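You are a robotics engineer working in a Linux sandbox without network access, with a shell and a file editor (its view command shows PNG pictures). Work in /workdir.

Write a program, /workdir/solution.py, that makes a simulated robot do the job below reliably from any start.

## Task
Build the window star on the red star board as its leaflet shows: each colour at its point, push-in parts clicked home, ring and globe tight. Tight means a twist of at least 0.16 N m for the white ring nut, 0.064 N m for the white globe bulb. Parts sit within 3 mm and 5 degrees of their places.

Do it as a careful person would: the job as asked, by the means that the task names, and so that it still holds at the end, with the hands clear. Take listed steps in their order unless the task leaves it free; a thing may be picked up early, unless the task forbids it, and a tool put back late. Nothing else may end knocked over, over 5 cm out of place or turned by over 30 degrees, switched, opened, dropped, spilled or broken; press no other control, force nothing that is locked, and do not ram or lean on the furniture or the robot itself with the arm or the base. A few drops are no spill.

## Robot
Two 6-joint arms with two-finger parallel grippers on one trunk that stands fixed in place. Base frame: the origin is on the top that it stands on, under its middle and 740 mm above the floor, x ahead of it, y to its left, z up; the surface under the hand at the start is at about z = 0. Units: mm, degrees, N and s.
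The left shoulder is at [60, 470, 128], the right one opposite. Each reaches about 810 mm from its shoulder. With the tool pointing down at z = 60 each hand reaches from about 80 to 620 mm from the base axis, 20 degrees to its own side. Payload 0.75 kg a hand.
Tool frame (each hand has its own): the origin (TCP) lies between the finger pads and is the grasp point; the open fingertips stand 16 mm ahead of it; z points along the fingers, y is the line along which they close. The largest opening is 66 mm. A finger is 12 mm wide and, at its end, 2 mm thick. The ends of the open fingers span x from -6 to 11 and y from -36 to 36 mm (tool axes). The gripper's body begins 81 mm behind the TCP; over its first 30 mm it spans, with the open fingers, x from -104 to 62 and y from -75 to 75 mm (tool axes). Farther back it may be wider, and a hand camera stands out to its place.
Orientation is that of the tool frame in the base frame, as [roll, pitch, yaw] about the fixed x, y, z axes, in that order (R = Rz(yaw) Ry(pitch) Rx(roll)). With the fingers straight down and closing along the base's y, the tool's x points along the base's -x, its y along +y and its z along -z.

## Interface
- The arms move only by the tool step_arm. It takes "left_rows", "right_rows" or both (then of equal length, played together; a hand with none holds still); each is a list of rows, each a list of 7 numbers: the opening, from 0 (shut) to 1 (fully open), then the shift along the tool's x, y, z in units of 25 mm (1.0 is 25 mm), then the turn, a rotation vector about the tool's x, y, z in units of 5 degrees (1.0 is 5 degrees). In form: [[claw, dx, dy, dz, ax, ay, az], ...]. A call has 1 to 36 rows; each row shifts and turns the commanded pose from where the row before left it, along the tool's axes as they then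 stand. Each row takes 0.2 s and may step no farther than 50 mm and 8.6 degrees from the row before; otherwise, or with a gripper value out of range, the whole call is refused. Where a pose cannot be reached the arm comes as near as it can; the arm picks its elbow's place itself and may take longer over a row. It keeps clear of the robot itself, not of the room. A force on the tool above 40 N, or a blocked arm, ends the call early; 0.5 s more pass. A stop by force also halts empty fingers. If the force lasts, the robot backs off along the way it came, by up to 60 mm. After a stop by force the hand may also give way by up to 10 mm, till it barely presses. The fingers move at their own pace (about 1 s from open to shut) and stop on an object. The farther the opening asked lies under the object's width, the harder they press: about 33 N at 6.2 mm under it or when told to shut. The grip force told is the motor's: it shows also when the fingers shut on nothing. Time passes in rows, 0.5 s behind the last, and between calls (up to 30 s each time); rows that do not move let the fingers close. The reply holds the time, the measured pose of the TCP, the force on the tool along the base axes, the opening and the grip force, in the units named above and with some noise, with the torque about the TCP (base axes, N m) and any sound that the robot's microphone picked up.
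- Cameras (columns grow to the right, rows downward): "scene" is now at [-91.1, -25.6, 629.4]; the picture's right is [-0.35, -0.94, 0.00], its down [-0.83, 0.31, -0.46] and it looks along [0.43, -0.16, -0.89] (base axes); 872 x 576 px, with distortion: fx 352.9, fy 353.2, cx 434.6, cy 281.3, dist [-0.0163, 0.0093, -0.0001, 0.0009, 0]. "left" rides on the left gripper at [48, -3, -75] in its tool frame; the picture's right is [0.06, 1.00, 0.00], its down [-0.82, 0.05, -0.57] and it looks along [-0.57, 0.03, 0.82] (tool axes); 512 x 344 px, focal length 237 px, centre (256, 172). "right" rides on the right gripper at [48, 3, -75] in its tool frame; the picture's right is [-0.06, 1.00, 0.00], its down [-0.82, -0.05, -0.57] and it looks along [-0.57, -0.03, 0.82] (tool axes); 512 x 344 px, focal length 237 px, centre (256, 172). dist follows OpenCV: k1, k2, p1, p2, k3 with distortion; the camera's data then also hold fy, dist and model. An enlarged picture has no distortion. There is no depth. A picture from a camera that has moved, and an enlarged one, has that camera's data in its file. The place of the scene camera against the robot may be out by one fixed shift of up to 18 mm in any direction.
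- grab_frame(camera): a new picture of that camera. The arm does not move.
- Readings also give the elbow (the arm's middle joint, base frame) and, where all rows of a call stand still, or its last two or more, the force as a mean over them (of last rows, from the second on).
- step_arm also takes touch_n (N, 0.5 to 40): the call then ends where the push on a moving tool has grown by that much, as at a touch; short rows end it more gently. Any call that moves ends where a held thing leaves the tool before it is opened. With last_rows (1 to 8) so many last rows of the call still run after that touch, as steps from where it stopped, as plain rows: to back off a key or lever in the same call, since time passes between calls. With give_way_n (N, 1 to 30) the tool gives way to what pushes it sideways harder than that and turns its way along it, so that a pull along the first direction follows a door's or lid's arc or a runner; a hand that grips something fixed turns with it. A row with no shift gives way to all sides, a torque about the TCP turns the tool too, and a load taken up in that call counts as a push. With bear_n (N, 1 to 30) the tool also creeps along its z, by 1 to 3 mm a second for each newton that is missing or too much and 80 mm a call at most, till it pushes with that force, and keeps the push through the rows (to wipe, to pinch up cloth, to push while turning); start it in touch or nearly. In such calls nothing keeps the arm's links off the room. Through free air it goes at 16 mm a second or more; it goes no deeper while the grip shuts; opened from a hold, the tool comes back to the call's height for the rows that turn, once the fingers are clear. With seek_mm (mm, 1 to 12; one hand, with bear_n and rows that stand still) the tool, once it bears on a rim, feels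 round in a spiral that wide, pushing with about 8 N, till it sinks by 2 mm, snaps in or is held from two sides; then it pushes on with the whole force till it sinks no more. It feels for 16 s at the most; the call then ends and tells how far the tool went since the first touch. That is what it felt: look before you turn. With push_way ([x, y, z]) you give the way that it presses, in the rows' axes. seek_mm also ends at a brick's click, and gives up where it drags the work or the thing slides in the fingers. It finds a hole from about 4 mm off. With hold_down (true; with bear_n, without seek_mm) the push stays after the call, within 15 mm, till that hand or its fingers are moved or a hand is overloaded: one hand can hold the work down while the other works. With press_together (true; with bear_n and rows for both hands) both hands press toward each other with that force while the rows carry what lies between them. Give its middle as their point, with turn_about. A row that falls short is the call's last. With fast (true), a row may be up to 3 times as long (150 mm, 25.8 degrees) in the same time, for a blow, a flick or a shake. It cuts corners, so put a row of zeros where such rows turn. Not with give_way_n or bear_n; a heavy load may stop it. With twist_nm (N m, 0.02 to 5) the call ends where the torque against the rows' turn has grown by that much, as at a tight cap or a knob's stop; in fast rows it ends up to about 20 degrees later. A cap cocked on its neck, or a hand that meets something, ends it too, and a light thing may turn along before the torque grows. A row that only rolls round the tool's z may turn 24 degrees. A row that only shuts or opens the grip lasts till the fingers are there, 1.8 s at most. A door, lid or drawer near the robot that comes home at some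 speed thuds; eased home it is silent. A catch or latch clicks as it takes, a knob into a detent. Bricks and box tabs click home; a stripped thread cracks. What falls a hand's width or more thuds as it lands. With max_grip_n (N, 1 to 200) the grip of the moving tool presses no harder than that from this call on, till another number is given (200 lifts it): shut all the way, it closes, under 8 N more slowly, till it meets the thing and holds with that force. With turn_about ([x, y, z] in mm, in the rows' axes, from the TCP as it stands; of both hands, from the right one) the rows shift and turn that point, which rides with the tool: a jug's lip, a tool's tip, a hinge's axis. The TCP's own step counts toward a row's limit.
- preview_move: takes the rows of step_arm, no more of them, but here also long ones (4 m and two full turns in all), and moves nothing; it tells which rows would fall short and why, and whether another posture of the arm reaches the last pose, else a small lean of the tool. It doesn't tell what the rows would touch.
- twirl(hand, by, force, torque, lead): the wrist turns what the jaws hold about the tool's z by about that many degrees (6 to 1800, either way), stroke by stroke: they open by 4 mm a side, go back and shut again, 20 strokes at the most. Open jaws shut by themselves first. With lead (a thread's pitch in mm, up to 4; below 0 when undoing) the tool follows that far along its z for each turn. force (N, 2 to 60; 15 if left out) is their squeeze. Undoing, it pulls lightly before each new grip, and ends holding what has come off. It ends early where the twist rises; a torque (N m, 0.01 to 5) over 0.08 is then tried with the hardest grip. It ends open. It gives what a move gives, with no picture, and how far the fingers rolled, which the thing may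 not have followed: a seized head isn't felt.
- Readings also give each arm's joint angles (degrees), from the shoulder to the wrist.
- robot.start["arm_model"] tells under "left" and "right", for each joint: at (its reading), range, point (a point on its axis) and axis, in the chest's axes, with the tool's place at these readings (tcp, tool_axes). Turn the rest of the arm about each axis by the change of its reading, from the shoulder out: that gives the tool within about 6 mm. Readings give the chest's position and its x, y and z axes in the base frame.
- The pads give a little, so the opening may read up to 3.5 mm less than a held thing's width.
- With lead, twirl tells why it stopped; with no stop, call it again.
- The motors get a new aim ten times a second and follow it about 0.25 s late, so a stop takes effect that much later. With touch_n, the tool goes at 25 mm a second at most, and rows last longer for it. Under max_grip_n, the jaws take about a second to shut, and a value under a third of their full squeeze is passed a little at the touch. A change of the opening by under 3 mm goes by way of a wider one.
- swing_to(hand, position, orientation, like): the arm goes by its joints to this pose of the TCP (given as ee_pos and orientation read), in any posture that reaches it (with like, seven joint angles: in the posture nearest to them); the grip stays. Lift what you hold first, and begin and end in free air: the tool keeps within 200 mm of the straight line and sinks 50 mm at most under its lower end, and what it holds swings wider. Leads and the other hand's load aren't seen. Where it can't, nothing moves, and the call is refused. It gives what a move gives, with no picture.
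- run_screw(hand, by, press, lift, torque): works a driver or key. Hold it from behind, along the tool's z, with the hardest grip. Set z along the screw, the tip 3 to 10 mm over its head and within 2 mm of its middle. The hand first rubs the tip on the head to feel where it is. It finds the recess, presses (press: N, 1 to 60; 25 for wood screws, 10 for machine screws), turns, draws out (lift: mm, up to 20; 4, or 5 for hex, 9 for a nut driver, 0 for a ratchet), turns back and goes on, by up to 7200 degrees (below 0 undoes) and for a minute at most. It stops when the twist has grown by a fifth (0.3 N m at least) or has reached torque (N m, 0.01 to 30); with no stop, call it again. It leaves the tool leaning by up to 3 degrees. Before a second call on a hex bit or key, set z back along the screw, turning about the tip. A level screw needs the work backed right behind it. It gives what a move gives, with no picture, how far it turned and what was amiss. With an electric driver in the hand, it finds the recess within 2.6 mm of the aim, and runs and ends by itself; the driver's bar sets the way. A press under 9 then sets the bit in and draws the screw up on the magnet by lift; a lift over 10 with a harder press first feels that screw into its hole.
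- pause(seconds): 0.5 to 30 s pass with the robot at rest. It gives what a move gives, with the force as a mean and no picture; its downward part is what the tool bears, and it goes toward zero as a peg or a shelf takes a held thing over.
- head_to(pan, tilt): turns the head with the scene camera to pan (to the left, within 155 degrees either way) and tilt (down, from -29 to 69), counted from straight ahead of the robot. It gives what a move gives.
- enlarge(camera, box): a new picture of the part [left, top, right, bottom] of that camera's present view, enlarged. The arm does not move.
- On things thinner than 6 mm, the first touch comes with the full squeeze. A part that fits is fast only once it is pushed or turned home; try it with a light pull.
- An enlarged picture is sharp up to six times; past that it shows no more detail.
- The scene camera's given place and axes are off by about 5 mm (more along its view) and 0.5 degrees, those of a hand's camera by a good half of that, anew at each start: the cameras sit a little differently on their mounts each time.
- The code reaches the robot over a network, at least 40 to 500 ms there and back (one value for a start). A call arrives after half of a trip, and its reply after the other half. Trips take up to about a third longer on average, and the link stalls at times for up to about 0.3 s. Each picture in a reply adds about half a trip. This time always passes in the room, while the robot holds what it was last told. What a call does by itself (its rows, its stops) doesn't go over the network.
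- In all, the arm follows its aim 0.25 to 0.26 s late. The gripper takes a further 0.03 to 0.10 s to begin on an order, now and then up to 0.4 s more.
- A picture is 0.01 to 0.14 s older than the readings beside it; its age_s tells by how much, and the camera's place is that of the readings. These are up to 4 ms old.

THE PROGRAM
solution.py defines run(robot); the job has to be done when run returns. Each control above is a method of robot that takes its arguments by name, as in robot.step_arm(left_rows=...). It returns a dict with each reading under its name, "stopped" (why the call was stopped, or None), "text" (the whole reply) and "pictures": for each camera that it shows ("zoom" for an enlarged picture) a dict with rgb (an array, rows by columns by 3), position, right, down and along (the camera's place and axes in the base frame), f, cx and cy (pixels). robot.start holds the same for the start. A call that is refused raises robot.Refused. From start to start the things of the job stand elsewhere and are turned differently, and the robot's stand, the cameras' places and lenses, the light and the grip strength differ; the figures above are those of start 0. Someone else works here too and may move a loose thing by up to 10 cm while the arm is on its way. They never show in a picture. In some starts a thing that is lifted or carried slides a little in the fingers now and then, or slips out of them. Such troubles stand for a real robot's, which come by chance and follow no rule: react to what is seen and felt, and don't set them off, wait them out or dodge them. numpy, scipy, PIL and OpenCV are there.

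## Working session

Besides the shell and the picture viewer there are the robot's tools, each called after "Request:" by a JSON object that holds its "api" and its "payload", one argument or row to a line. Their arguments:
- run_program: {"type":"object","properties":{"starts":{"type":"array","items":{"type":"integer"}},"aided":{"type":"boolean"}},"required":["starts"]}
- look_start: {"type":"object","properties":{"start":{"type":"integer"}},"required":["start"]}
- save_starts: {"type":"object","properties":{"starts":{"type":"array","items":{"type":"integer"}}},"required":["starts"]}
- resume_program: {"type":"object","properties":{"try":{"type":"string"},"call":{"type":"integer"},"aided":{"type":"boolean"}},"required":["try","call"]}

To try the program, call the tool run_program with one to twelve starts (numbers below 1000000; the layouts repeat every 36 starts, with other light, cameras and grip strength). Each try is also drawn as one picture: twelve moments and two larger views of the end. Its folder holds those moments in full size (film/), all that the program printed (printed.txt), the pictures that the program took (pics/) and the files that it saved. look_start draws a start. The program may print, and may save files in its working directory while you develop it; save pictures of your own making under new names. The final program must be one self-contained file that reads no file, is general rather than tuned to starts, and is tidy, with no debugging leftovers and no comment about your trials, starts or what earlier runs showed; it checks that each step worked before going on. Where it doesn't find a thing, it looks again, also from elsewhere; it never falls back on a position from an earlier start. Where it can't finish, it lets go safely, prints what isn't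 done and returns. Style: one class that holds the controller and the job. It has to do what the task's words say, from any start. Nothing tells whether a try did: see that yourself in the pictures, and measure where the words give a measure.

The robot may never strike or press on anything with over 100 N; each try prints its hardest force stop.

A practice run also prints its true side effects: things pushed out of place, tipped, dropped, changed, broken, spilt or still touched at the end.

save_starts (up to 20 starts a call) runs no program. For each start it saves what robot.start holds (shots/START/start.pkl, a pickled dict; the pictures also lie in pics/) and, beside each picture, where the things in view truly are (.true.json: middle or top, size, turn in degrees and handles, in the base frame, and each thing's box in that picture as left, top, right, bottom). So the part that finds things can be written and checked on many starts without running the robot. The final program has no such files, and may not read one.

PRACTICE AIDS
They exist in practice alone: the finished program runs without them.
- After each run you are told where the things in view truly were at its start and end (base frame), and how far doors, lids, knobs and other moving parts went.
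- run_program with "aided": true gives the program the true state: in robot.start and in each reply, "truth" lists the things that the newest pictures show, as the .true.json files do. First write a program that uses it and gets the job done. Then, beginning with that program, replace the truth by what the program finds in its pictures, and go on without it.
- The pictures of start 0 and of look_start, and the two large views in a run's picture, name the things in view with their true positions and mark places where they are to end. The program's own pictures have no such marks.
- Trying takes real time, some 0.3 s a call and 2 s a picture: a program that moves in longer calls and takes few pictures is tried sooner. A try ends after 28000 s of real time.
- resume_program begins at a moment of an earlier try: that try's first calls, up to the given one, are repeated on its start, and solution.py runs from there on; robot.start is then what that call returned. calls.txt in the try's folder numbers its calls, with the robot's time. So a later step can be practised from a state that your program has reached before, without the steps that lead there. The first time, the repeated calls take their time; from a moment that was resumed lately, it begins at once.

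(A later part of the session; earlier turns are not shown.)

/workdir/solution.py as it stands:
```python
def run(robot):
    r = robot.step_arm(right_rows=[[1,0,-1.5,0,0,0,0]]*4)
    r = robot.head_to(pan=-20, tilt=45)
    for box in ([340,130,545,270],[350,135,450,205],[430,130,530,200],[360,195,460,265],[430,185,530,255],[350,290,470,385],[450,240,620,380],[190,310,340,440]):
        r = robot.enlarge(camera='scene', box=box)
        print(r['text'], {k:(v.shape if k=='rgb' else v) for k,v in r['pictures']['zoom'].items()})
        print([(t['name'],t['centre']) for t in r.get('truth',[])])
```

View /workdir/runs/003_start0/pics/004_zoom.png

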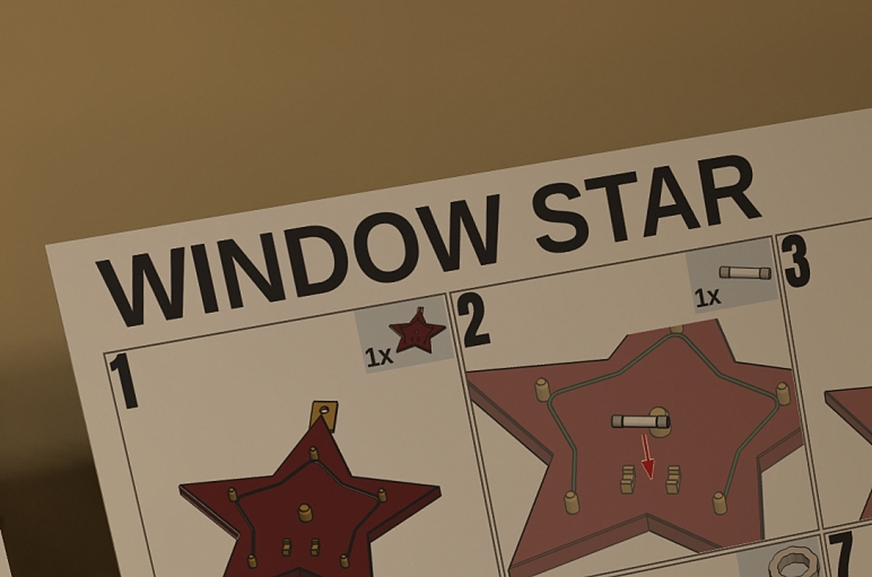

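View /workdir/runs/003_start0/pics/005_zoom.png

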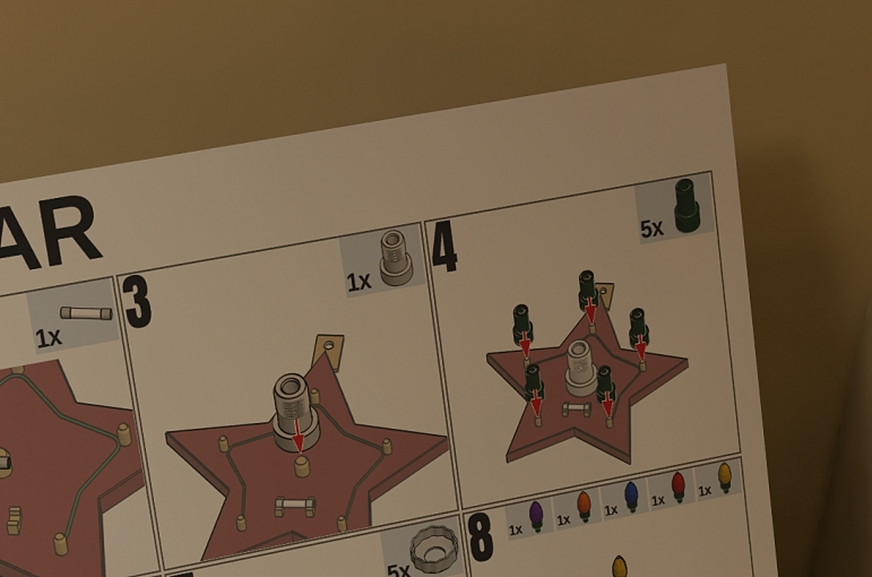

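View /workdir/runs/003_start0/pics/006_zoom.png

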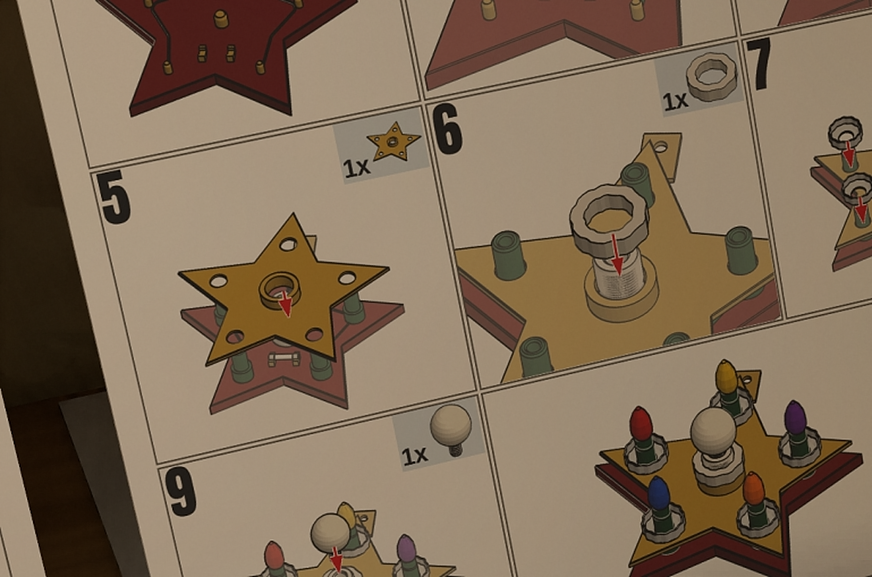

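View /workdir/runs/003_start0/pics/007_zoom.png

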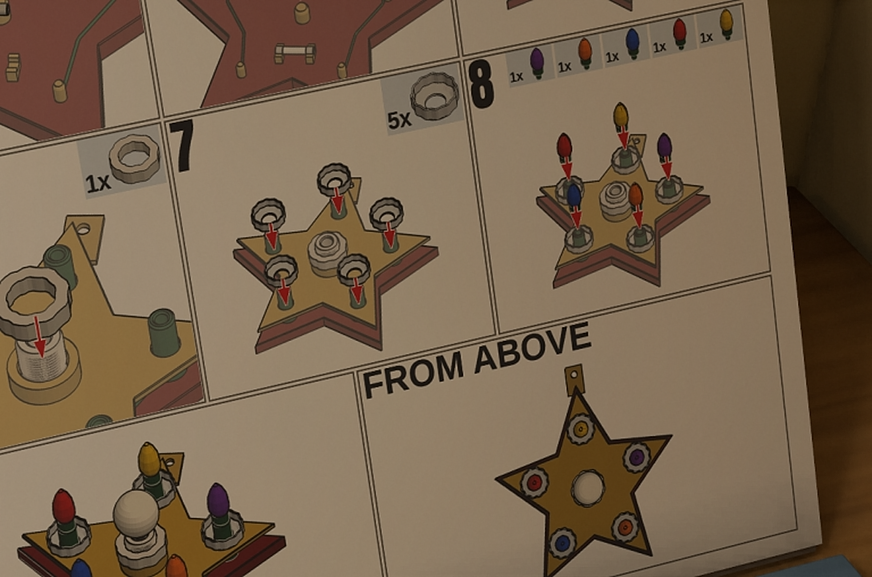

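View /workdir/runs/003_start0/pics/009_zoom.png

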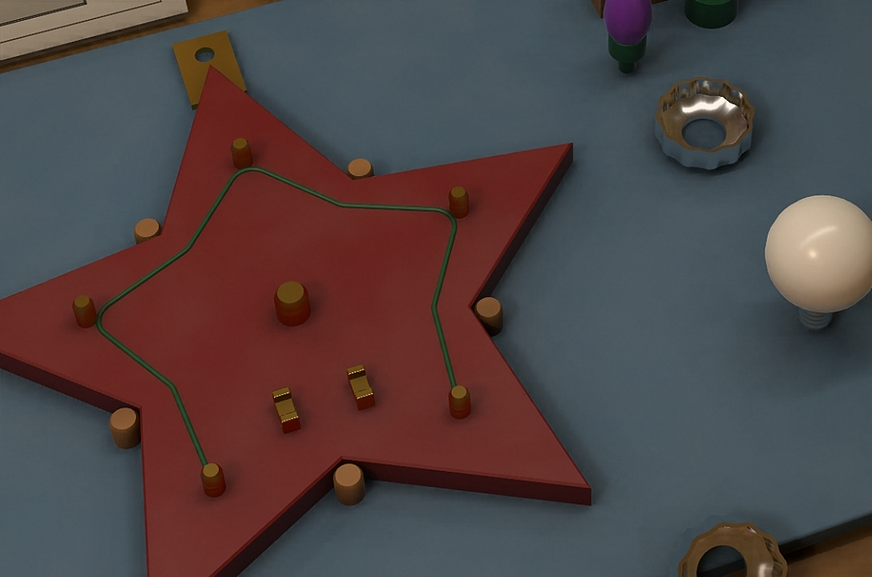

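View /workdir/runs/003_start0/pics/010_zoom.png

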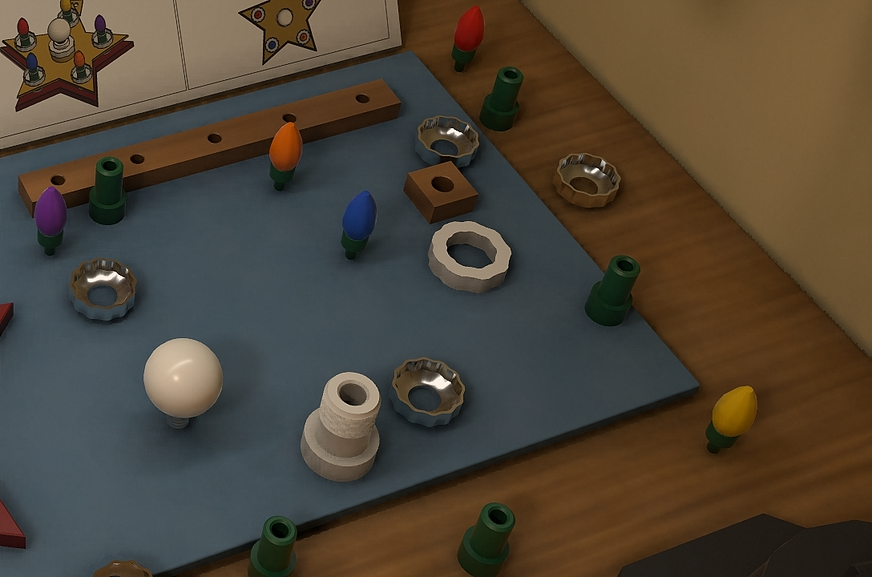

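View /workdir/runs/003_start0/pics/011_zoom.png

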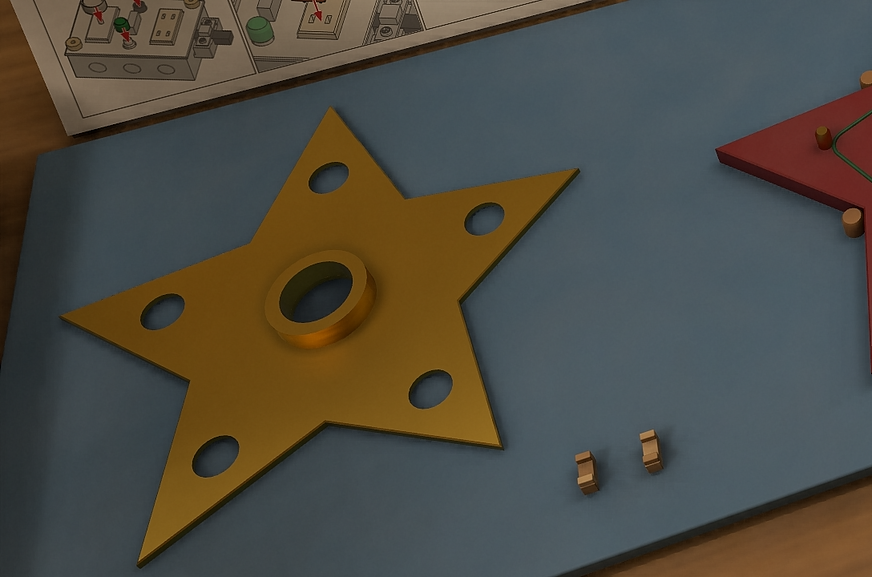

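```bash
cd /workdir; mkdir -p tmp; python3 - <<'E'
import pickle, json, numpy as np, cv2
ims=[]
for s in range(18):
    d=pickle.load(open(f'shots/{s}/start.pkl','rb'))
    im=d['pictures']['scene']['rgb'][:,:,::-1].copy()
    cv2.putText(im,str(s),(10,30),0,1,(0,255,255),2)
    ims.append(im[:400])
    print(s,d['left_ee_pos'],d['right_ee_pos'],d['head pan, tilt'],d['pictures']['scene']['position'],d['pictures']['scene']['f'],d['pictures']['scene']['rgb'].shape,d['pictures']['right']['f'],d['pictures']['right']['rgb'].shape, d['chest position'],d['arm_model']['right']['point'][1])
for k in range(3):
    cv2.imwrite(f'tmp/m{k}.png',np.vstack([np.hstack(ims[k*6+i*2:k*6+i*2+2]) for i in range(3)]))
E
```

```text
0 [395.7, 471.7, 251.4] [324.0, -359.7, 257.7] [-20.4, 62.6] [-91.1 -25.6 629.4] 352.9 (576, 872, 3) 236.8 (344, 512, 3) [-0.1, -0.1, 127.9] [60.0, -470.0, 0.0]
1 [394.2, 468.7, 201.7] [273.7, -317.2, 322.4] [-4.5, 64.9] [-90.4  -5.5 626.5] 350.2 (576, 872, 3) 236.8 (344, 512, 3) [-0.0, 0.0, 128.0] [60.0, -470.0, 0.0]
2 [394.2, 470.0, 202.3] [346.3, -445.2, 319.5] [-12.1, 54.6] [-76.8 -17.8 640.6] 411.4 (576, 872, 3) 236.8 (344, 512, 3) [-0.0, -0.1, 128.1] [60.0, -470.0, 0.0]
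3 [395.9, 470.4, 269.7] [271.8, -399.8, 276.9] [-16.8, 53.7] [-77.5 -24.9 641.9] 464.7 (576, 872, 3) 236.8 (344, 512, 3) [-0.1, 0.1, 128.0] [60.0, -470.0, 0.0]
4 [394.6, 469.5, 202.2] [277.6, -313.6, 343.7] [-7.3, 58.5] [-81.1 -10.1 634.9] 432.6 (576, 872, 3) 236.8 (344, 512, 3) [-0.1, 0.0, 128.1] [60.0, -470.0, 0.0]
5 [288.2, -4.4, 222.2] [333.9, -374.3, 293.5] [-7.3, 51.2] [-71.4 -11.3 645.7] 392.1 (576, 872, 3) 236.8 (344, 512, 3) [0.0, -0.0, 128.0] [60.0, -470.0, 0.0]
6 [394.5, 471.7, 201.8] [303.6, -324.4, 306.1] [-4.5, 60.4] [-83.4  -6.  632.4] 363.3 (576, 872, 3) 236.8 (344, 512, 3) [0.2, -0.1, 128.0] [60.0, -470.0, 0.0]
7 [394.5, 469.7, 201.8] [274.0, -316.9, 340.3] [-12.7, 59.1] [-83.1 -17.3 634.2] 435.0 (576, 872, 3) 236.8 (344, 512, 3) [-0.2, 0.0, 127.9] [60.0, -470.0, 0.0]
8 [396.3, 468.8, 295.8] [305.0, -383.4, 302.9] [-24.4, 58.8] [-87.8 -32.8 634.5] 335.4 (576, 872, 3) 236.8 (344, 512, 3) [-0.1, -0.1, 128.3] [60.0, -470.0, 0.0]
9 [396.1, 468.6, 288.9] [290.3, -301.3, 296.2] [-7.3, 57.0] [-78.9 -10.4 637. ] 370.4 (576, 872, 3) 236.8 (344, 512, 3) [-0.1, 0.0, 128.0] [60.0, -470.0, 0.0]
10 [288.5, -2.3, 221.5] [343.9, -424.0, 308.0] [-13.0, 55.1] [-77.8 -19.1 639.8] 400.2 (576, 872, 3) 236.8 (344, 512, 3) [0.0, -0.1, 127.9] [60.0, -470.0, 0.0]
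11 [394.4, 471.7, 202.4] [338.7, -375.5, 306.0] [-14.6, 60.4] [-85.6 -19.3 632.4] 377.5 (576, 872, 3) 236.8 (344, 512, 3) [-0.1, 0.0, 127.9] [60.0, -470.0, 0.0]
12 [394.1, 471.5, 201.7] [339.9, -479.5, 331.4] [-11.8, 50.5] [-71.7 -18.5 646.8] 460.2 (576, 872, 3) 236.8 (344, 512, 3) [-0.0, -0.1, 127.9] [60.0, -470.0, 0.0]
13 [394.6, 471.5, 201.8] [307.3, -344.2, 309.3] [-13.1, 47.8] [-69.  -21.3 651.1] 373.8 (576, 872, 3) 236.8 (344, 512, 3) [-0.1, 0.0, 127.9] [60.0, -470.0, 0.0]
14 [395.8, 470.6, 284.6] [360.9, -400.1, 291.3] [-19.3, 55.2] [-80.6 -27.9 639.7] 426.9 (576, 872, 3) 236.8 (344, 512, 3) [0.0, -0.0, 127.9] [60.0, -470.0, 0.0]
15 [395.8, 471.1, 249.3] [386.0, -441.6, 256.1] [-10.8, 53.5] [-75.  -16.2 642.2] 466.5 (576, 872, 3) 236.8 (344, 512, 3) [0.0, -0.1, 128.0] [60.0, -470.0, 0.0]
16 [394.4, 468.7, 202.3] [289.1, -304.0, 331.7] [-14.7, 52.7] [-75.4 -22.2 643.5] 366.4 (576, 872, 3) 236.8 (344, 512, 3) [0.2, -0.0, 128.1] [60.0, -470.0, 0.0]
17 [394.0, 468.4, 201.8] [239.8, -343.6, 352.2] [-10.0, 62.0] [-86.7 -13.  630.2] 445.6 (576, 872, 3) 236.8 (344, 512, 3) [-0.1, 0.0, 128.0] [60.0, -470.0, 0.0]
```

View /workdir/tmp/m0.png

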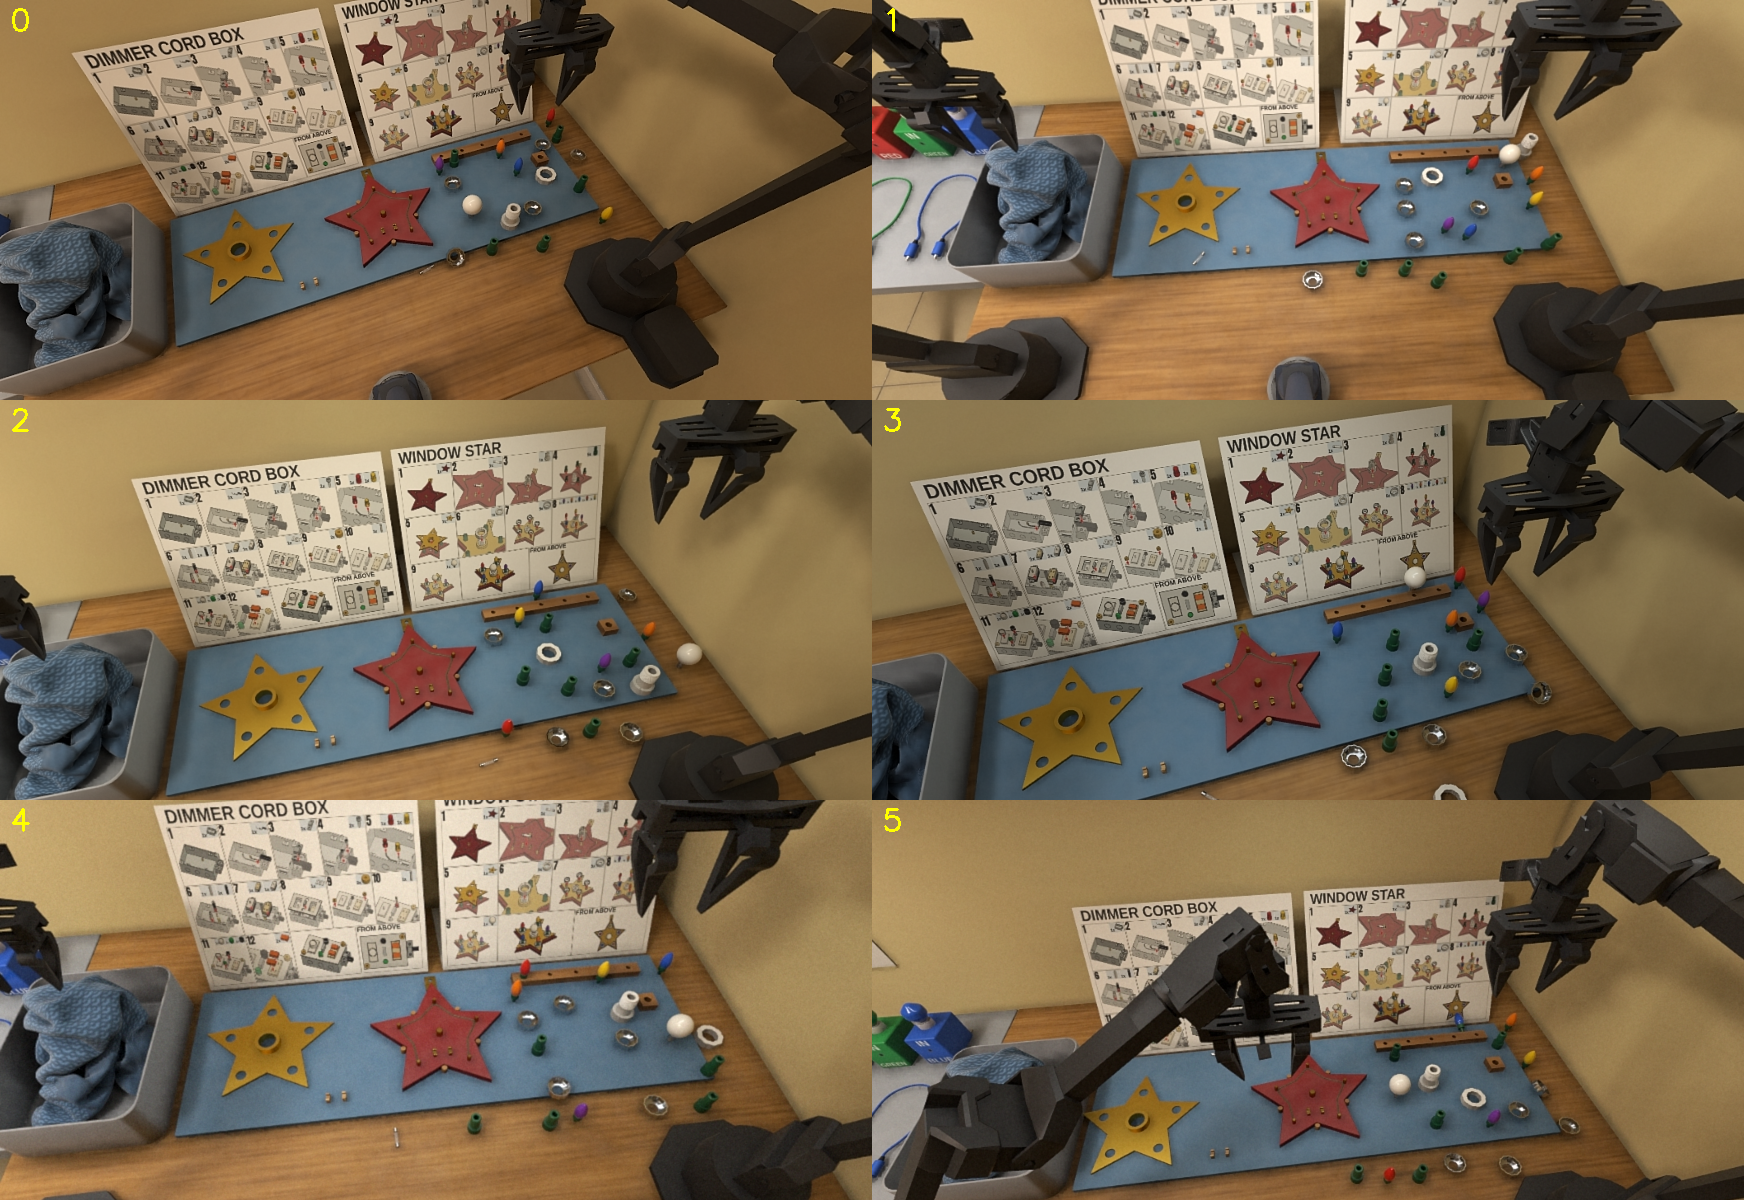

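View /workdir/tmp/m1.png

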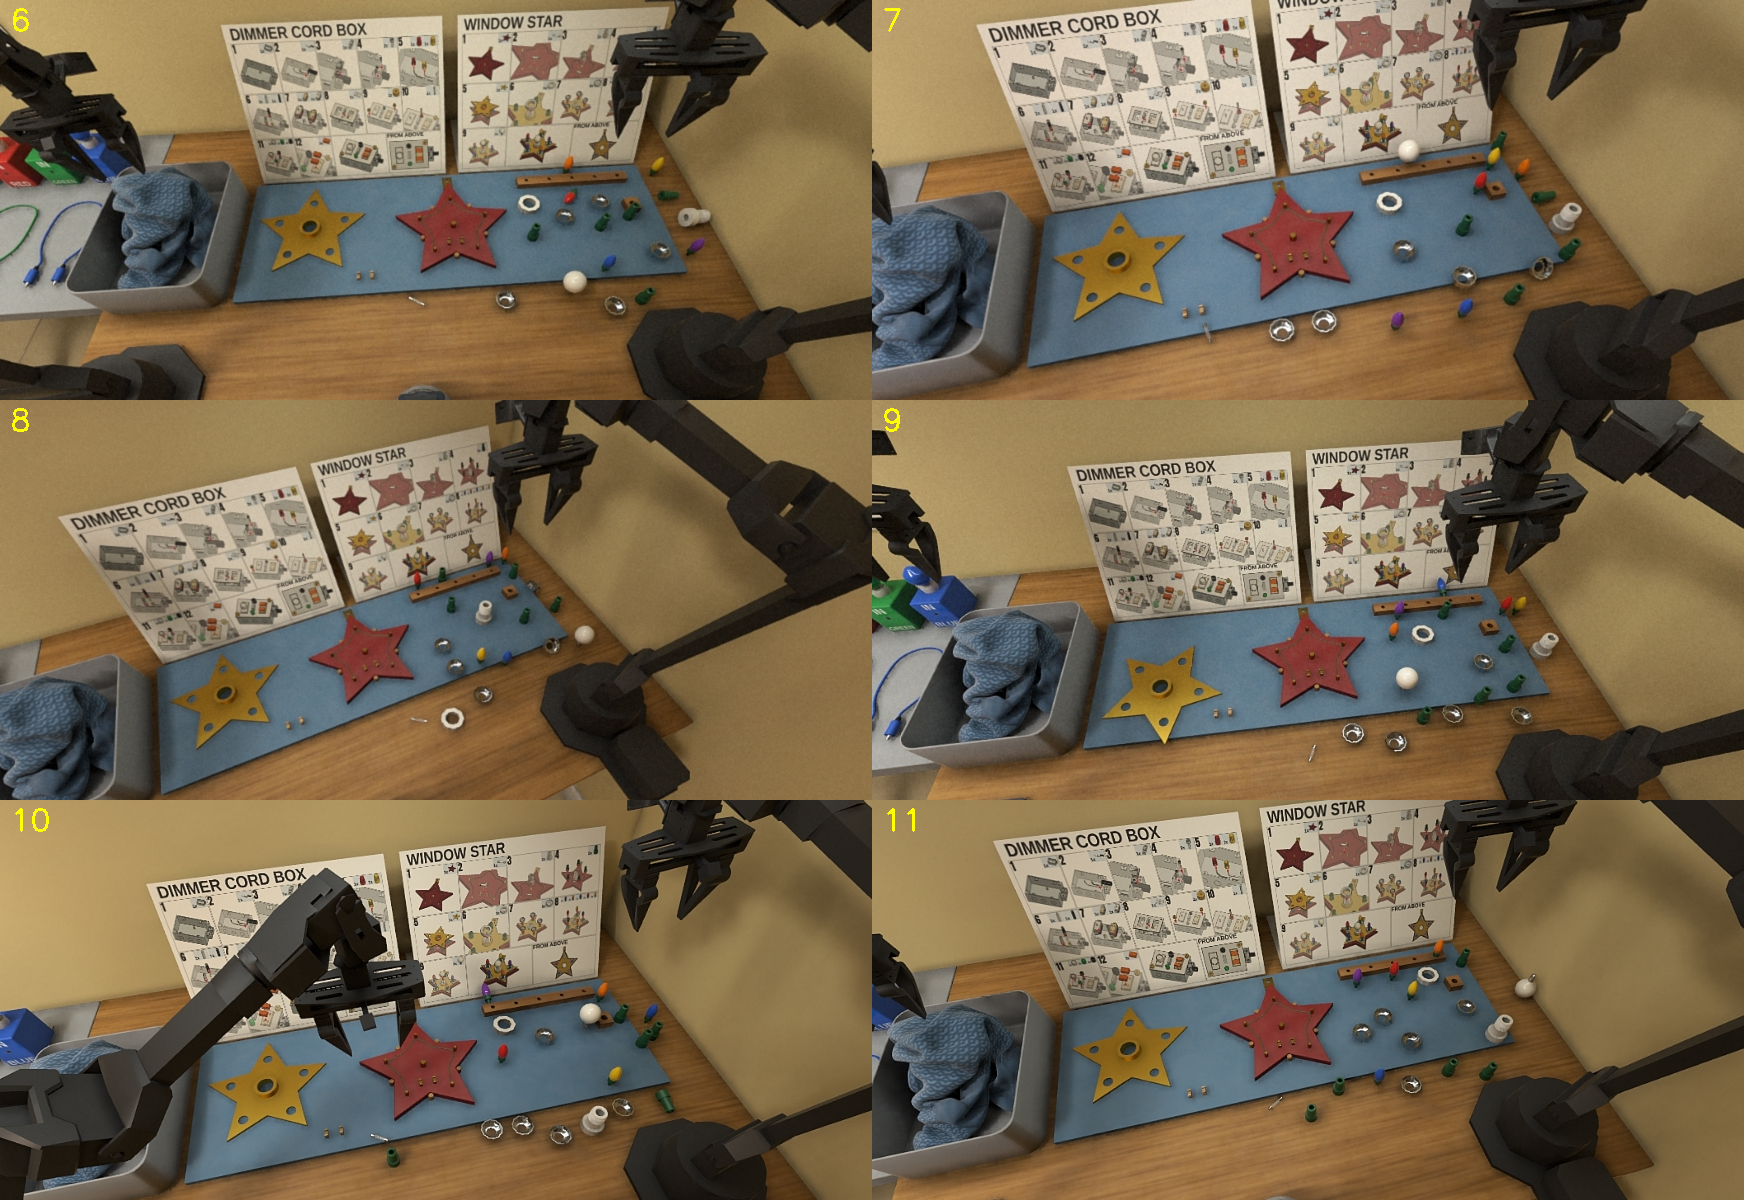

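View /workdir/tmp/m2.png

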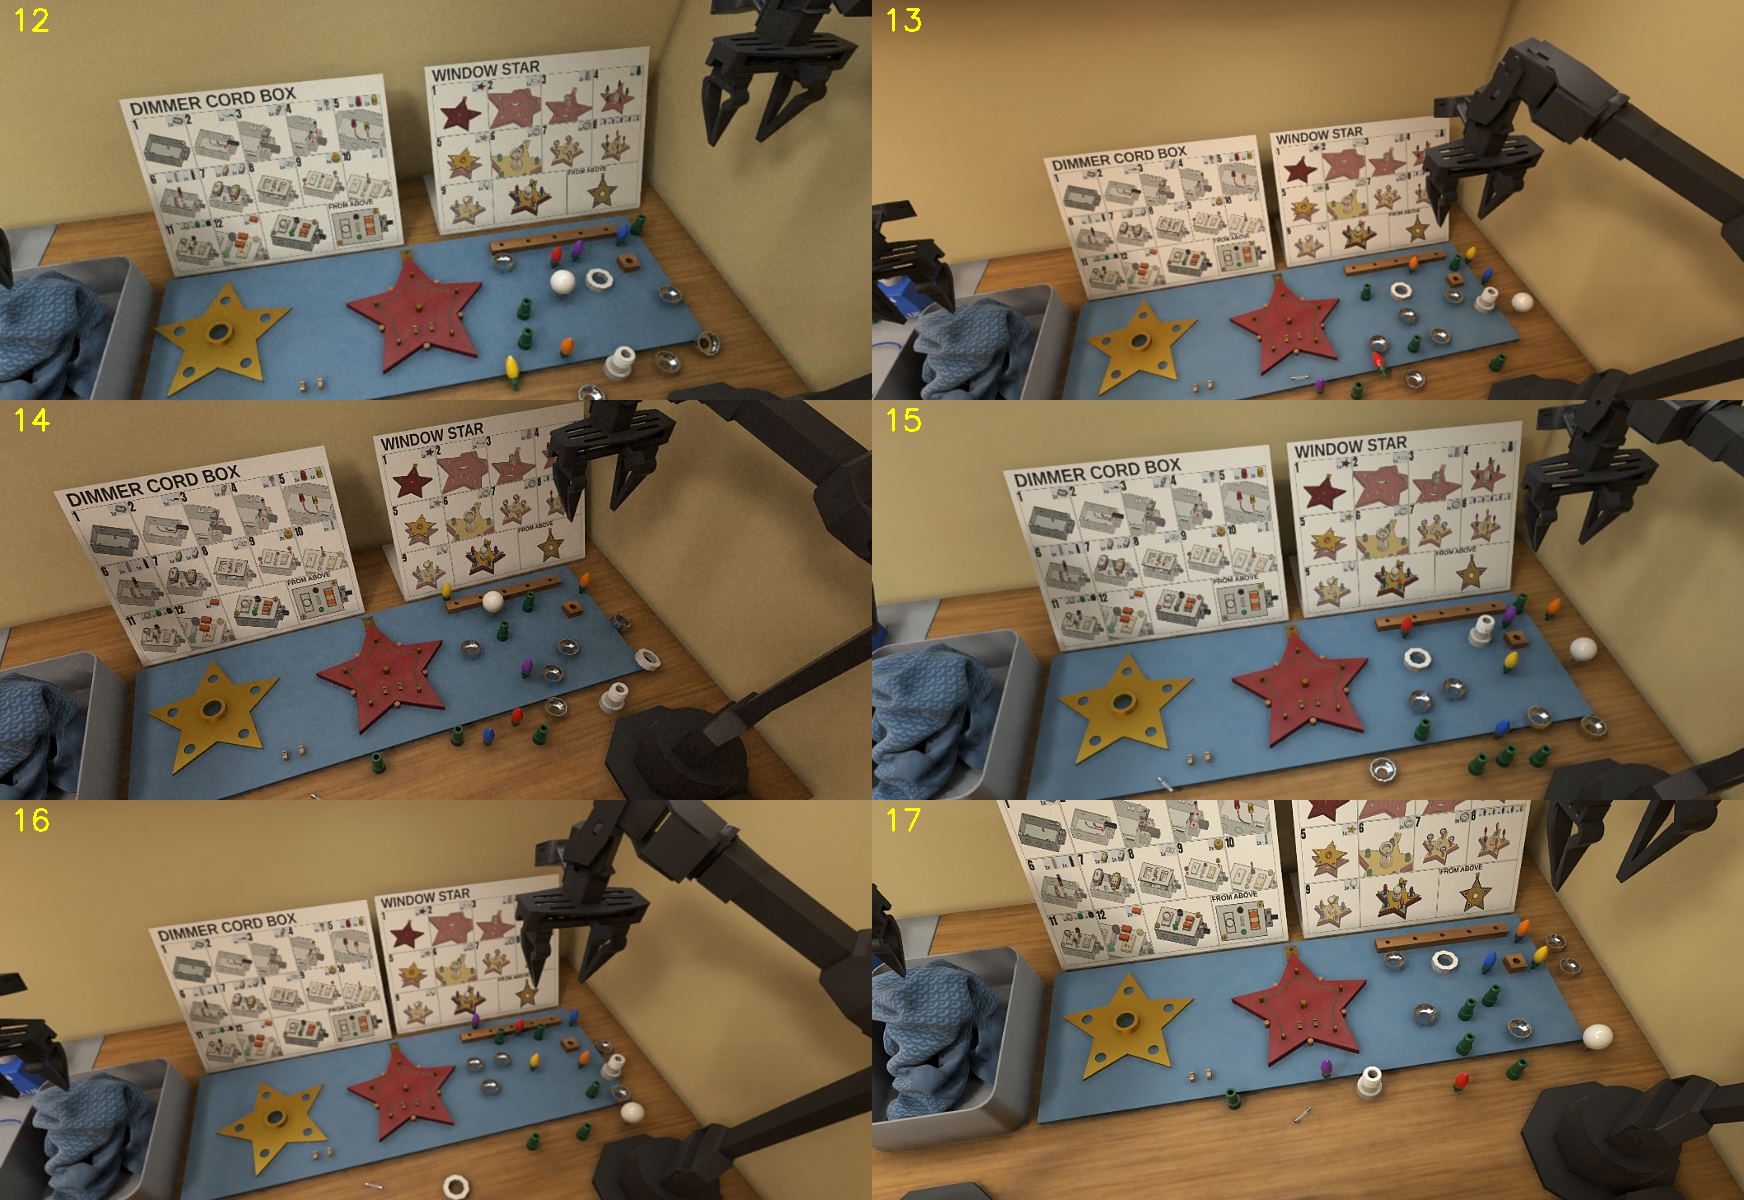

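```bash
cd /workdir; python3 - <<'E'
import json, numpy as np
for s in range(18):
    th={}
    for c in ('scene','right','left'):
        for t in json.load(open(f'shots/{s}/pics/000_{c}.true.json'))['things']:
            th[(t['name'],tuple(t.get('centre',t.get('top'))))]=t
    print(s,len(th),'; '.join(f"{t['name'].split()[-1] if 'bulb' not in t['name'] else t['name'].split()[0]} {[int(v) for v in k[1]]}"+(f" T{t['tilt']}" if t.get('tilt') else '')+(f" y{t['yaw']}" if 'star' in t['name'] or 'fuse' in t['name'] else '') for k,t in sorted(th.items())))
E
```

```text
0 16 blue [384, -403, 38]; fuse [229, -128, 3] y103.0; star [404, 210, 19] y-90.0; sleeve [194, -370, 20]; sleeve [298, -517, 31]; sleeve [467, -284, 31]; red [514, -562, 27]; cup [231, -189, 15] T45; cup [280, -388, 18]; cup [390, -572, 7]; cup [405, -255, 18]; cup [440, -501, 18]; white [313, -259, 41]; holder [269, -330, 36]; nut [356, -464, 17]; yellow [206, -521, 27]
1 16 blue [268, -353, 38]; fuse [262, 178, 14] y142.0; star [404, 210, 19] y-90.0; sleeve [180, -279, 20]; sleeve [215, -137, 20]; sleeve [221, -438, 20]; red [436, -406, 38]; cup [201, -40, 7]; cup [267, -249, 18]; cup [335, -399, 18]; cup [346, -247, 18]; cup [405, -255, 18]; white [450, -488, 41]; holder [496, -556, 25]; nut [427, -322, 17]; yellow [334, -509, 38]
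2 16 blue [516, -365, 38]; fuse [184, -161, 3] y98.0; star [389, 194, 19] y-80.0; sleeve [282, -337, 31]; sleeve [317, -477, 31]; sleeve [321, -266, 31]; red [226, -203, 27]; cup [181, -410, 7]; cup [199, -285, 7]; cup [267, -398, 18]; cup [430, -244, 18]; cup [487, -564, 7]; white [294, -576, 30]; holder [262, -473, 36]; nut [367, -334, 17]; yellow [451, -301, 38]
3 16 blue [430, -241, 38]; fuse [213, 25, 3] T60 y44.0; star [404, 210, 19] y-90.0; sleeve [217, -252, 20]; sleeve [327, -289, 31]; sleeve [393, -332, 31]; red [495, -512, 38]; cup [209, -322, 7]; cup [211, -191, 7]; cup [230, -522, 14] T36; cup [299, -430, 18]; cup [309, -526, 18]; white [508, -422, 41]; holder [335, -365, 36]; nut [109, -298, 6]; yellow [268, -374, 38]
4 16 blue [478, -533, 38]; fuse [197, 5, 3] y2.0; star [404, 210, 19] y-90.0; sleeve [190, -237, 20]; sleeve [199, -118, 20]; sleeve [325, -250, 31]; red [489, -261, 40]; cup [198, -412, 7]; cup [245, -263, 18]; cup [326, -406, 18]; cup [388, -246, 18]; cup [416, -320, 18]; white [321, -488, 41]; holder [386, -422, 36]; nut [322, -565, 6]; yellow [469, -406, 38]
5 16 blue [532, -447, 22] T75; fuse [513, 99, 14] y75.0; star [368, 248, 19] y-90.0; sleeve [202, -139, 20]; sleeve [283, -307, 31]; sleeve [456, -274, 31]; red [187, -189, 27]; cup [184, -408, 7]; cup [202, -314, 7]; cup [247, -555, 7]; cup [287, -469, 18]; cup [335, -543, 14] T35; white [356, -251, 41]; holder [376, -322, 36]; nut [327, -397, 17]; yellow [401, -545, 27]
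6 16 blue [251, -367, 38]; fuse [217, -1, 3] y57.0; star [404, 210, 19] y-90.0; sleeve [188, -426, 20]; sleeve [341, -246, 31]; sleeve [379, -461, 31]; red [439, -351, 20] T86; cup [175, -366, 7]; cup [204, -167, 7]; cup [283, -489, 18]; cup [384, -322, 18]; cup [418, -408, 18]; white [216, -292, 30]; holder [365, -602, 17] T97; nut [424, -254, 17]; yellow [505, -565, 27]
7 16 blue [181, -316, 27]; fuse [234, 78, 12] T39 y-171.0; star [404, 210, 19] y-90.0; sleeve [247, -533, 31]; sleeve [333, -381, 31]; sleeve [379, -568, 10] T95; red [412, -441, 38]; cup [214, -101, 7]; cup [214, -34, 7]; cup [232, -476, 16] T45; cup [239, -341, 18]; cup [311, -263, 18]; white [508, -336, 41]; holder [313, -567, 25]; nut [419, -273, 17]; yellow [465, -492, 38]
8 16 blue [229, -359, 27]; fuse [184, -133, 3] y-124.0; star [404, 210, 19] y-90.0; sleeve [324, -559, 20]; sleeve [419, -318, 31]; sleeve [520, -341, 31]; red [519, -272, 38]; cup [180, -275, 7]; cup [227, -477, 13] T31; cup [260, -250, 18]; cup [323, -250, 18]; cup [403, -545, 13] T31; white [207, -544, 30]; holder [360, -375, 36]; nut [157, -194, 6]; yellow [252, -307, 38]
9 16 blue [532, -412, 22] T73; fuse [178, -58, 3] y154.0; star [330, 211, 19] y96.0; sleeve [218, -273, 20]; sleeve [239, -390, 31]; sleeve [457, -391, 31]; red [445, -521, 38]; cup [177, -208, 7]; cup [196, -454, 7]; cup [203, -136, 7]; cup [217, -328, 7]; cup [317, -424, 18]; white [282, -250, 41]; holder [339, -567, 25]; nut [405, -327, 17]; yellow [450, -560, 27]
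10 16 blue [392, -573, 27]; fuse [245, 19, 14] y-123.0; star [404, 210, 19] y-90.0; sleeve [202, 3, 20]; sleeve [332, -524, 31]; sleeve [404, -513, 31]; red [354, -236, 38]; cup [180, -286, 7]; cup [205, -417, 7]; cup [212, -229, 7]; cup [217, -174, 7]; cup [391, -339, 18]; white [402, -434, 41]; holder [188, -351, 25]; nut [439, -270, 17]; yellow [257, -417, 38]
11 16 blue [217, -234, 27]; fuse [222, -39, 3] T150 y121.0; star [404, 210, 19] y-90.0; sleeve [182, -96, 20]; sleeve [208, -375, 20]; sleeve [221, -159, 20]; red [452, -350, 38]; cup [195, -291, 7]; cup [282, -324, 18]; cup [326, -238, 18]; cup [335, -469, 18]; cup [354, -292, 18]; white [354, -620, 30] T180; holder [260, -500, 36]; nut [439, -429, 17]; yellow [390, -367, 38]
12 16 blue [456, -481, 38]; fuse [244, 148, 14] y-46.0; star [401, 236, 19] y-90.0; sleeve [184, -132, 20]; sleeve [184, 41, 20]; sleeve [337, -255, 31]; red [427, -341, 38]; cup [177, -307, 7]; cup [208, -446, 7]; cup [227, -523, 13] T30; cup [322, -509, 18]; cup [450, -253, 18]; white [363, -326, 41]; holder [216, -368, 25]; nut [379, -407, 17]; yellow [233, -204, 18] T53
13 16 blue [394, -546, 27]; fuse [252, -81, 14] y83.0; star [404, 210, 19] y-90.0; sleeve [202, -176, 20]; sleeve [264, -312, 31]; sleeve [409, -263, 31]; red [242, -233, 20] T86; cup [203, -287, 7]; cup [273, -371, 18]; cup [284, -245, 18]; cup [335, -329, 18]; cup [360, -447, 18]; white [301, -568, 30]; holder [328, -504, 36]; nut [403, -343, 17]; yellow [454, -534, 38]
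14 16 blue [194, -204, 27]; fuse [189, 71, 3] y40.0; star [404, 210, 19] y-90.0; sleeve [175, -289, 20]; sleeve [213, -27, 20]; sleeve [217, -161, 20]; red [212, -262, 27]; cup [216, -339, 7]; cup [275, -361, 18]; cup [318, -416, 18]; cup [347, -550, 12] T24; cup [375, -246, 18]; white [446, -318, 41]; holder [195, -437, 25]; nut [251, -546, 13] T20; yellow [509, -247, 38]
15 16 blue [230, -364, 27]; fuse [240, 145, 14] y-143.0; star [404, 210, 19] y-90.0; sleeve [181, -408, 20]; sleeve [191, -358, 20]; sleeve [252, -246, 31]; red [454, -283, 38]; cup [206, -171, 7]; cup [217, -519, 7]; cup [244, -436, 18]; cup [309, -263, 18]; cup [322, -325, 18]; white [347, -563, 30]; holder [424, -415, 36]; nut [395, -287, 17]; yellow [343, -428, 38]
16 16 blue [467, -511, 38]; fuse [194, 13, 3] y62.0; star [371, 189, 19] y0.0; sleeve [197, -294, 20]; sleeve [452, -419, 31]; sleeve [462, -325, 31]; red [469, -373, 38]; cup [253, -510, 18]; cup [337, -256, 18]; cup [386, -555, 7]; cup [403, -308, 18]; cup [404, -244, 18]; white [196, -494, 30]; holder [311, -525, 36]; nut [151, -128, 6]; yellow [362, -364, 38]
17 16 blue [398, -416, 38]; fuse [186, -52, 3] y-54.0; star [404, 210, 19] y-90.0; sleeve [199, -396, 20]; sleeve [224, 49, 20]; sleeve [251, -326, 31]; red [187, -296, 27]; cup [268, -425, 18]; cup [324, -283, 18]; cup [387, -575, 7]; cup [447, -263, 18]; cup [449, -575, 7]; white [222, -529, 30]; holder [213, -162, 25]; nut [431, -352, 17]; yellow [395, -507, 38]
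```

```bash
cd /workdir; pip list 2>/dev/null | head -40; which gcc g++ cc; python3 --version; cat > dev.py <<'E'
import json, pickle, numpy as np, cv2, glob, os
from scipy.spatial.transform import Rotation as Rot
np.set_printoptions(precision=2, suppress=True, linewidth=170)
def load(path):
    p=json.load(open(path.replace('.png','.json')))
    for k in ('position','right','down','along'): p[k]=np.array(p[k])
    p['rgb']=cv2.imread(path)[:,:,::-1].copy()
    return p
def camR(p): return np.array([p['right'],p['down'],p['along']]).T
def onplane(p,uv,z):
    uv=np.atleast_2d(uv).astype(float)
    d=np.c_[(uv[:,0]-p['cx'])/p['f'],(uv[:,1]-p['cy'])/p.get('fy',p['f']),np.ones(len(uv))]@camR(p).T
    return p['position']+d*((z-p['position'][2])/d[:,2])[:,None]
def proj(p,X):
    c=(np.atleast_2d(X)-p['position'])@camR(p)
    return np.c_[c[:,0]/c[:,2]*p['f']+p['cx'],c[:,1]/c[:,2]*p.get('fy',p['f'])+p['cy']]
def save(name,rgb): cv2.imwrite(f'/workdir/tmp/{name}.png',np.ascontiguousarray(rgb[:,:,::-1]) if rgb.ndim==3 else rgb)
def grid(ims,cols,w=None):
    if w: ims=[cv2.resize(i,(w,int(i.shape[0]*w/i.shape[1])),interpolation=cv2.INTER_AREA) for i in ims]
    h=max(i.shape[0] for i in ims); ww=max(i.shape[1] for i in ims)
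    out=np.zeros((h*((len(ims)+cols-1)//cols),ww*cols,3),np.uint8)
    for k,i in enumerate(ims):
        if i.ndim==2: i=np.dstack([i]*3)
        out[k//cols*h:k//cols*h+i.shape[0],k%cols*ww:k%cols*ww+i.shape[1]]=i
    return out
E
python3 - <<'E'
from dev import *
p=load('runs/003_start0/pics/009_zoom.png')
print(onplane(p,[[211,65],[572,143],[591,488],[352,180],[470,305],[342,459],[141,407],[163,233]],21))
print(onplane(p,[[293,314],[242,163],[459,211],[460,410],[214,489],[86,321],[287,415],[361,392]],21))
p=load('runs/003_start0/pics/010_zoom.png')
print('mat',onplane(p,[[412,52],[699,384]],11))
print('holder top',onplane(p,[[352,392]],61),'globe',onplane(p,[[183,377]],51),'nut',onplane(p,[[470,249]],23), 'sl',onplane(p,[[624,266],[497,515],[109,166]],51))
p=load('runs/003_start0/pics/011_zoom.png')
print('mat',onplane(p,[[38,155]],11))
print('gold',onplane(p,[[331,107],[579,169],[502,445],[137,566],[60,317]],14),onplane(p,[[316,291]],27))
E
```

```text
Python 3.13.15
[[ 516.08  -87.23   21.  ]
 [ 429.16 -208.64   21.  ]
 [ 285.99 -164.08   21.  ]
 [ 440.53 -124.25   21.  ]
 [ 370.63 -148.69   21.  ]
 [ 325.23  -88.63   21.  ]
 [ 368.79  -28.82   21.  ]
 [ 440.26  -51.74   21.  ]]
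[[ 388.58  -87.9    21.  ]
 [ 462.85  -87.06   21.  ]
 [ 412.59 -157.84   21.  ]
 [ 329.98 -132.03   21.  ]
 [ 328.78  -45.29   21.  ]
 [ 410.91  -17.64   21.  ]
 [ 348.43  -75.43   21.  ]
 [ 348.67 -101.9    21.  ]]
mat [[ 552.86 -543.27   11.  ]
 [ 254.21 -545.3    11.  ]]
holder top [[ 284.65 -338.36   61.  ]] globe [[ 328.79 -266.23   51.  ]] nut [[ 374.47 -473.32   23.  ]] sl [[ 314.83 -526.97   51.  ]
 [ 203.42 -372.97   51.  ]
 [ 484.7  -289.27   51.  ]]
mat [[546.19 351.43  11.  ]]
gold [[525.12 214.05  14.  ]
 [443.3   98.62  14.  ]
 [309.52 140.94  14.  ]
 [307.02 282.09  14.  ]
 [441.2  326.97  14.  ]] [[405.77 212.87  27.  ]]which: no gcc in (/usr/local/sbin:/usr/local/bin:/usr/sbin:/usr/bin:/sbin:/bin)
which: no g++ in (/usr/local/sbin:/usr/local/bin:/usr/sbin:/usr/bin:/sbin:/bin)
which: no cc in (/usr/local/sbin:/usr/local/bin:/usr/sbin:/usr/bin:/sbin:/bin)
```

```bash
cd /workdir; cat > solution.py <<'E'
import os, sys, time, pickle
import numpy as np
from scipy.spatial.transform import Rotation as Rot
np.set_printoptions(precision=1, suppress=True, linewidth=170)
def run(robot):
    print(os.getcwd(), os.listdir('.'))
    log=[]
    def pose(r,h='right'):
        return np.array(r[h+'_ee_pos']), Rot.from_euler('xyz',r[h+'_orientation'],degrees=True).as_matrix()
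    def show(tag,r,h='right'):
        print(tag,'t',r['clock'],r[h+'_ee_pos'],r[h+'_orientation'],'F',r[h+'_wrist_force'],r[h+'_moment'],r[h+'_joint angles'],r[h+'_gripper_width'],r['stopped'],'wall',round(time.time()-t0,1))
    t0=time.time()
    r=robot.start; show('start',r)
    for i in range(2):
        r=robot.step_arm(right_rows=[[1,0,0,0,0,0,0]]); show('zero',r)
    r=robot.step_arm(right_rows=[[1,-0.2,1,0.3,0,0,0]]*10); show('big',r)
    for i in range(3):
        r=robot.step_arm(right_rows=[[1,0,0,0,0,0,0]]); show('zero',r)
    for ax in (1,2,3):
        for s in (1,1,1,1,-1,-1,-1,-1,-1,-1,1,1):
            row=[1,0,0,0,0,0,0]; row[ax]=s/25
            r=robot.step_arm(right_rows=[row]); show(f'ax{ax} {s}',r)
    r=robot.pause(seconds=3); show('pause',r)
    r=robot.preview_move(right_rows=[[1,0,1,0,0,0,0]]*10); print(r)
    r=robot.grab_frame(camera='right'); print(r.keys(),time.time()-t0)
    r=robot.enlarge(camera='right',box=[128,86,384,258]); print(r['text'],r['pictures']['zoom']['rgb'].shape,time.time()-t0)
    r=robot.enlarge(camera='right',box=[0,0,512,344]); print(r['text'],r['pictures']['zoom']['rgb'].shape,time.time()-t0)
    r=robot.enlarge(camera='right',box=[200,0,300,344]); print(r['text'],r['pictures']['zoom']['rgb'].shape,time.time()-t0)
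    r=robot.step_arm(right_rows=[[0,0,0,0,0,0,0]]); show('shut',r)
    r=robot.grab_frame(camera='right'); print(time.time()-t0)
    r=robot.grab_frame(camera='scene'); print(time.time()-t0)
E
```

```text
(no output)
```

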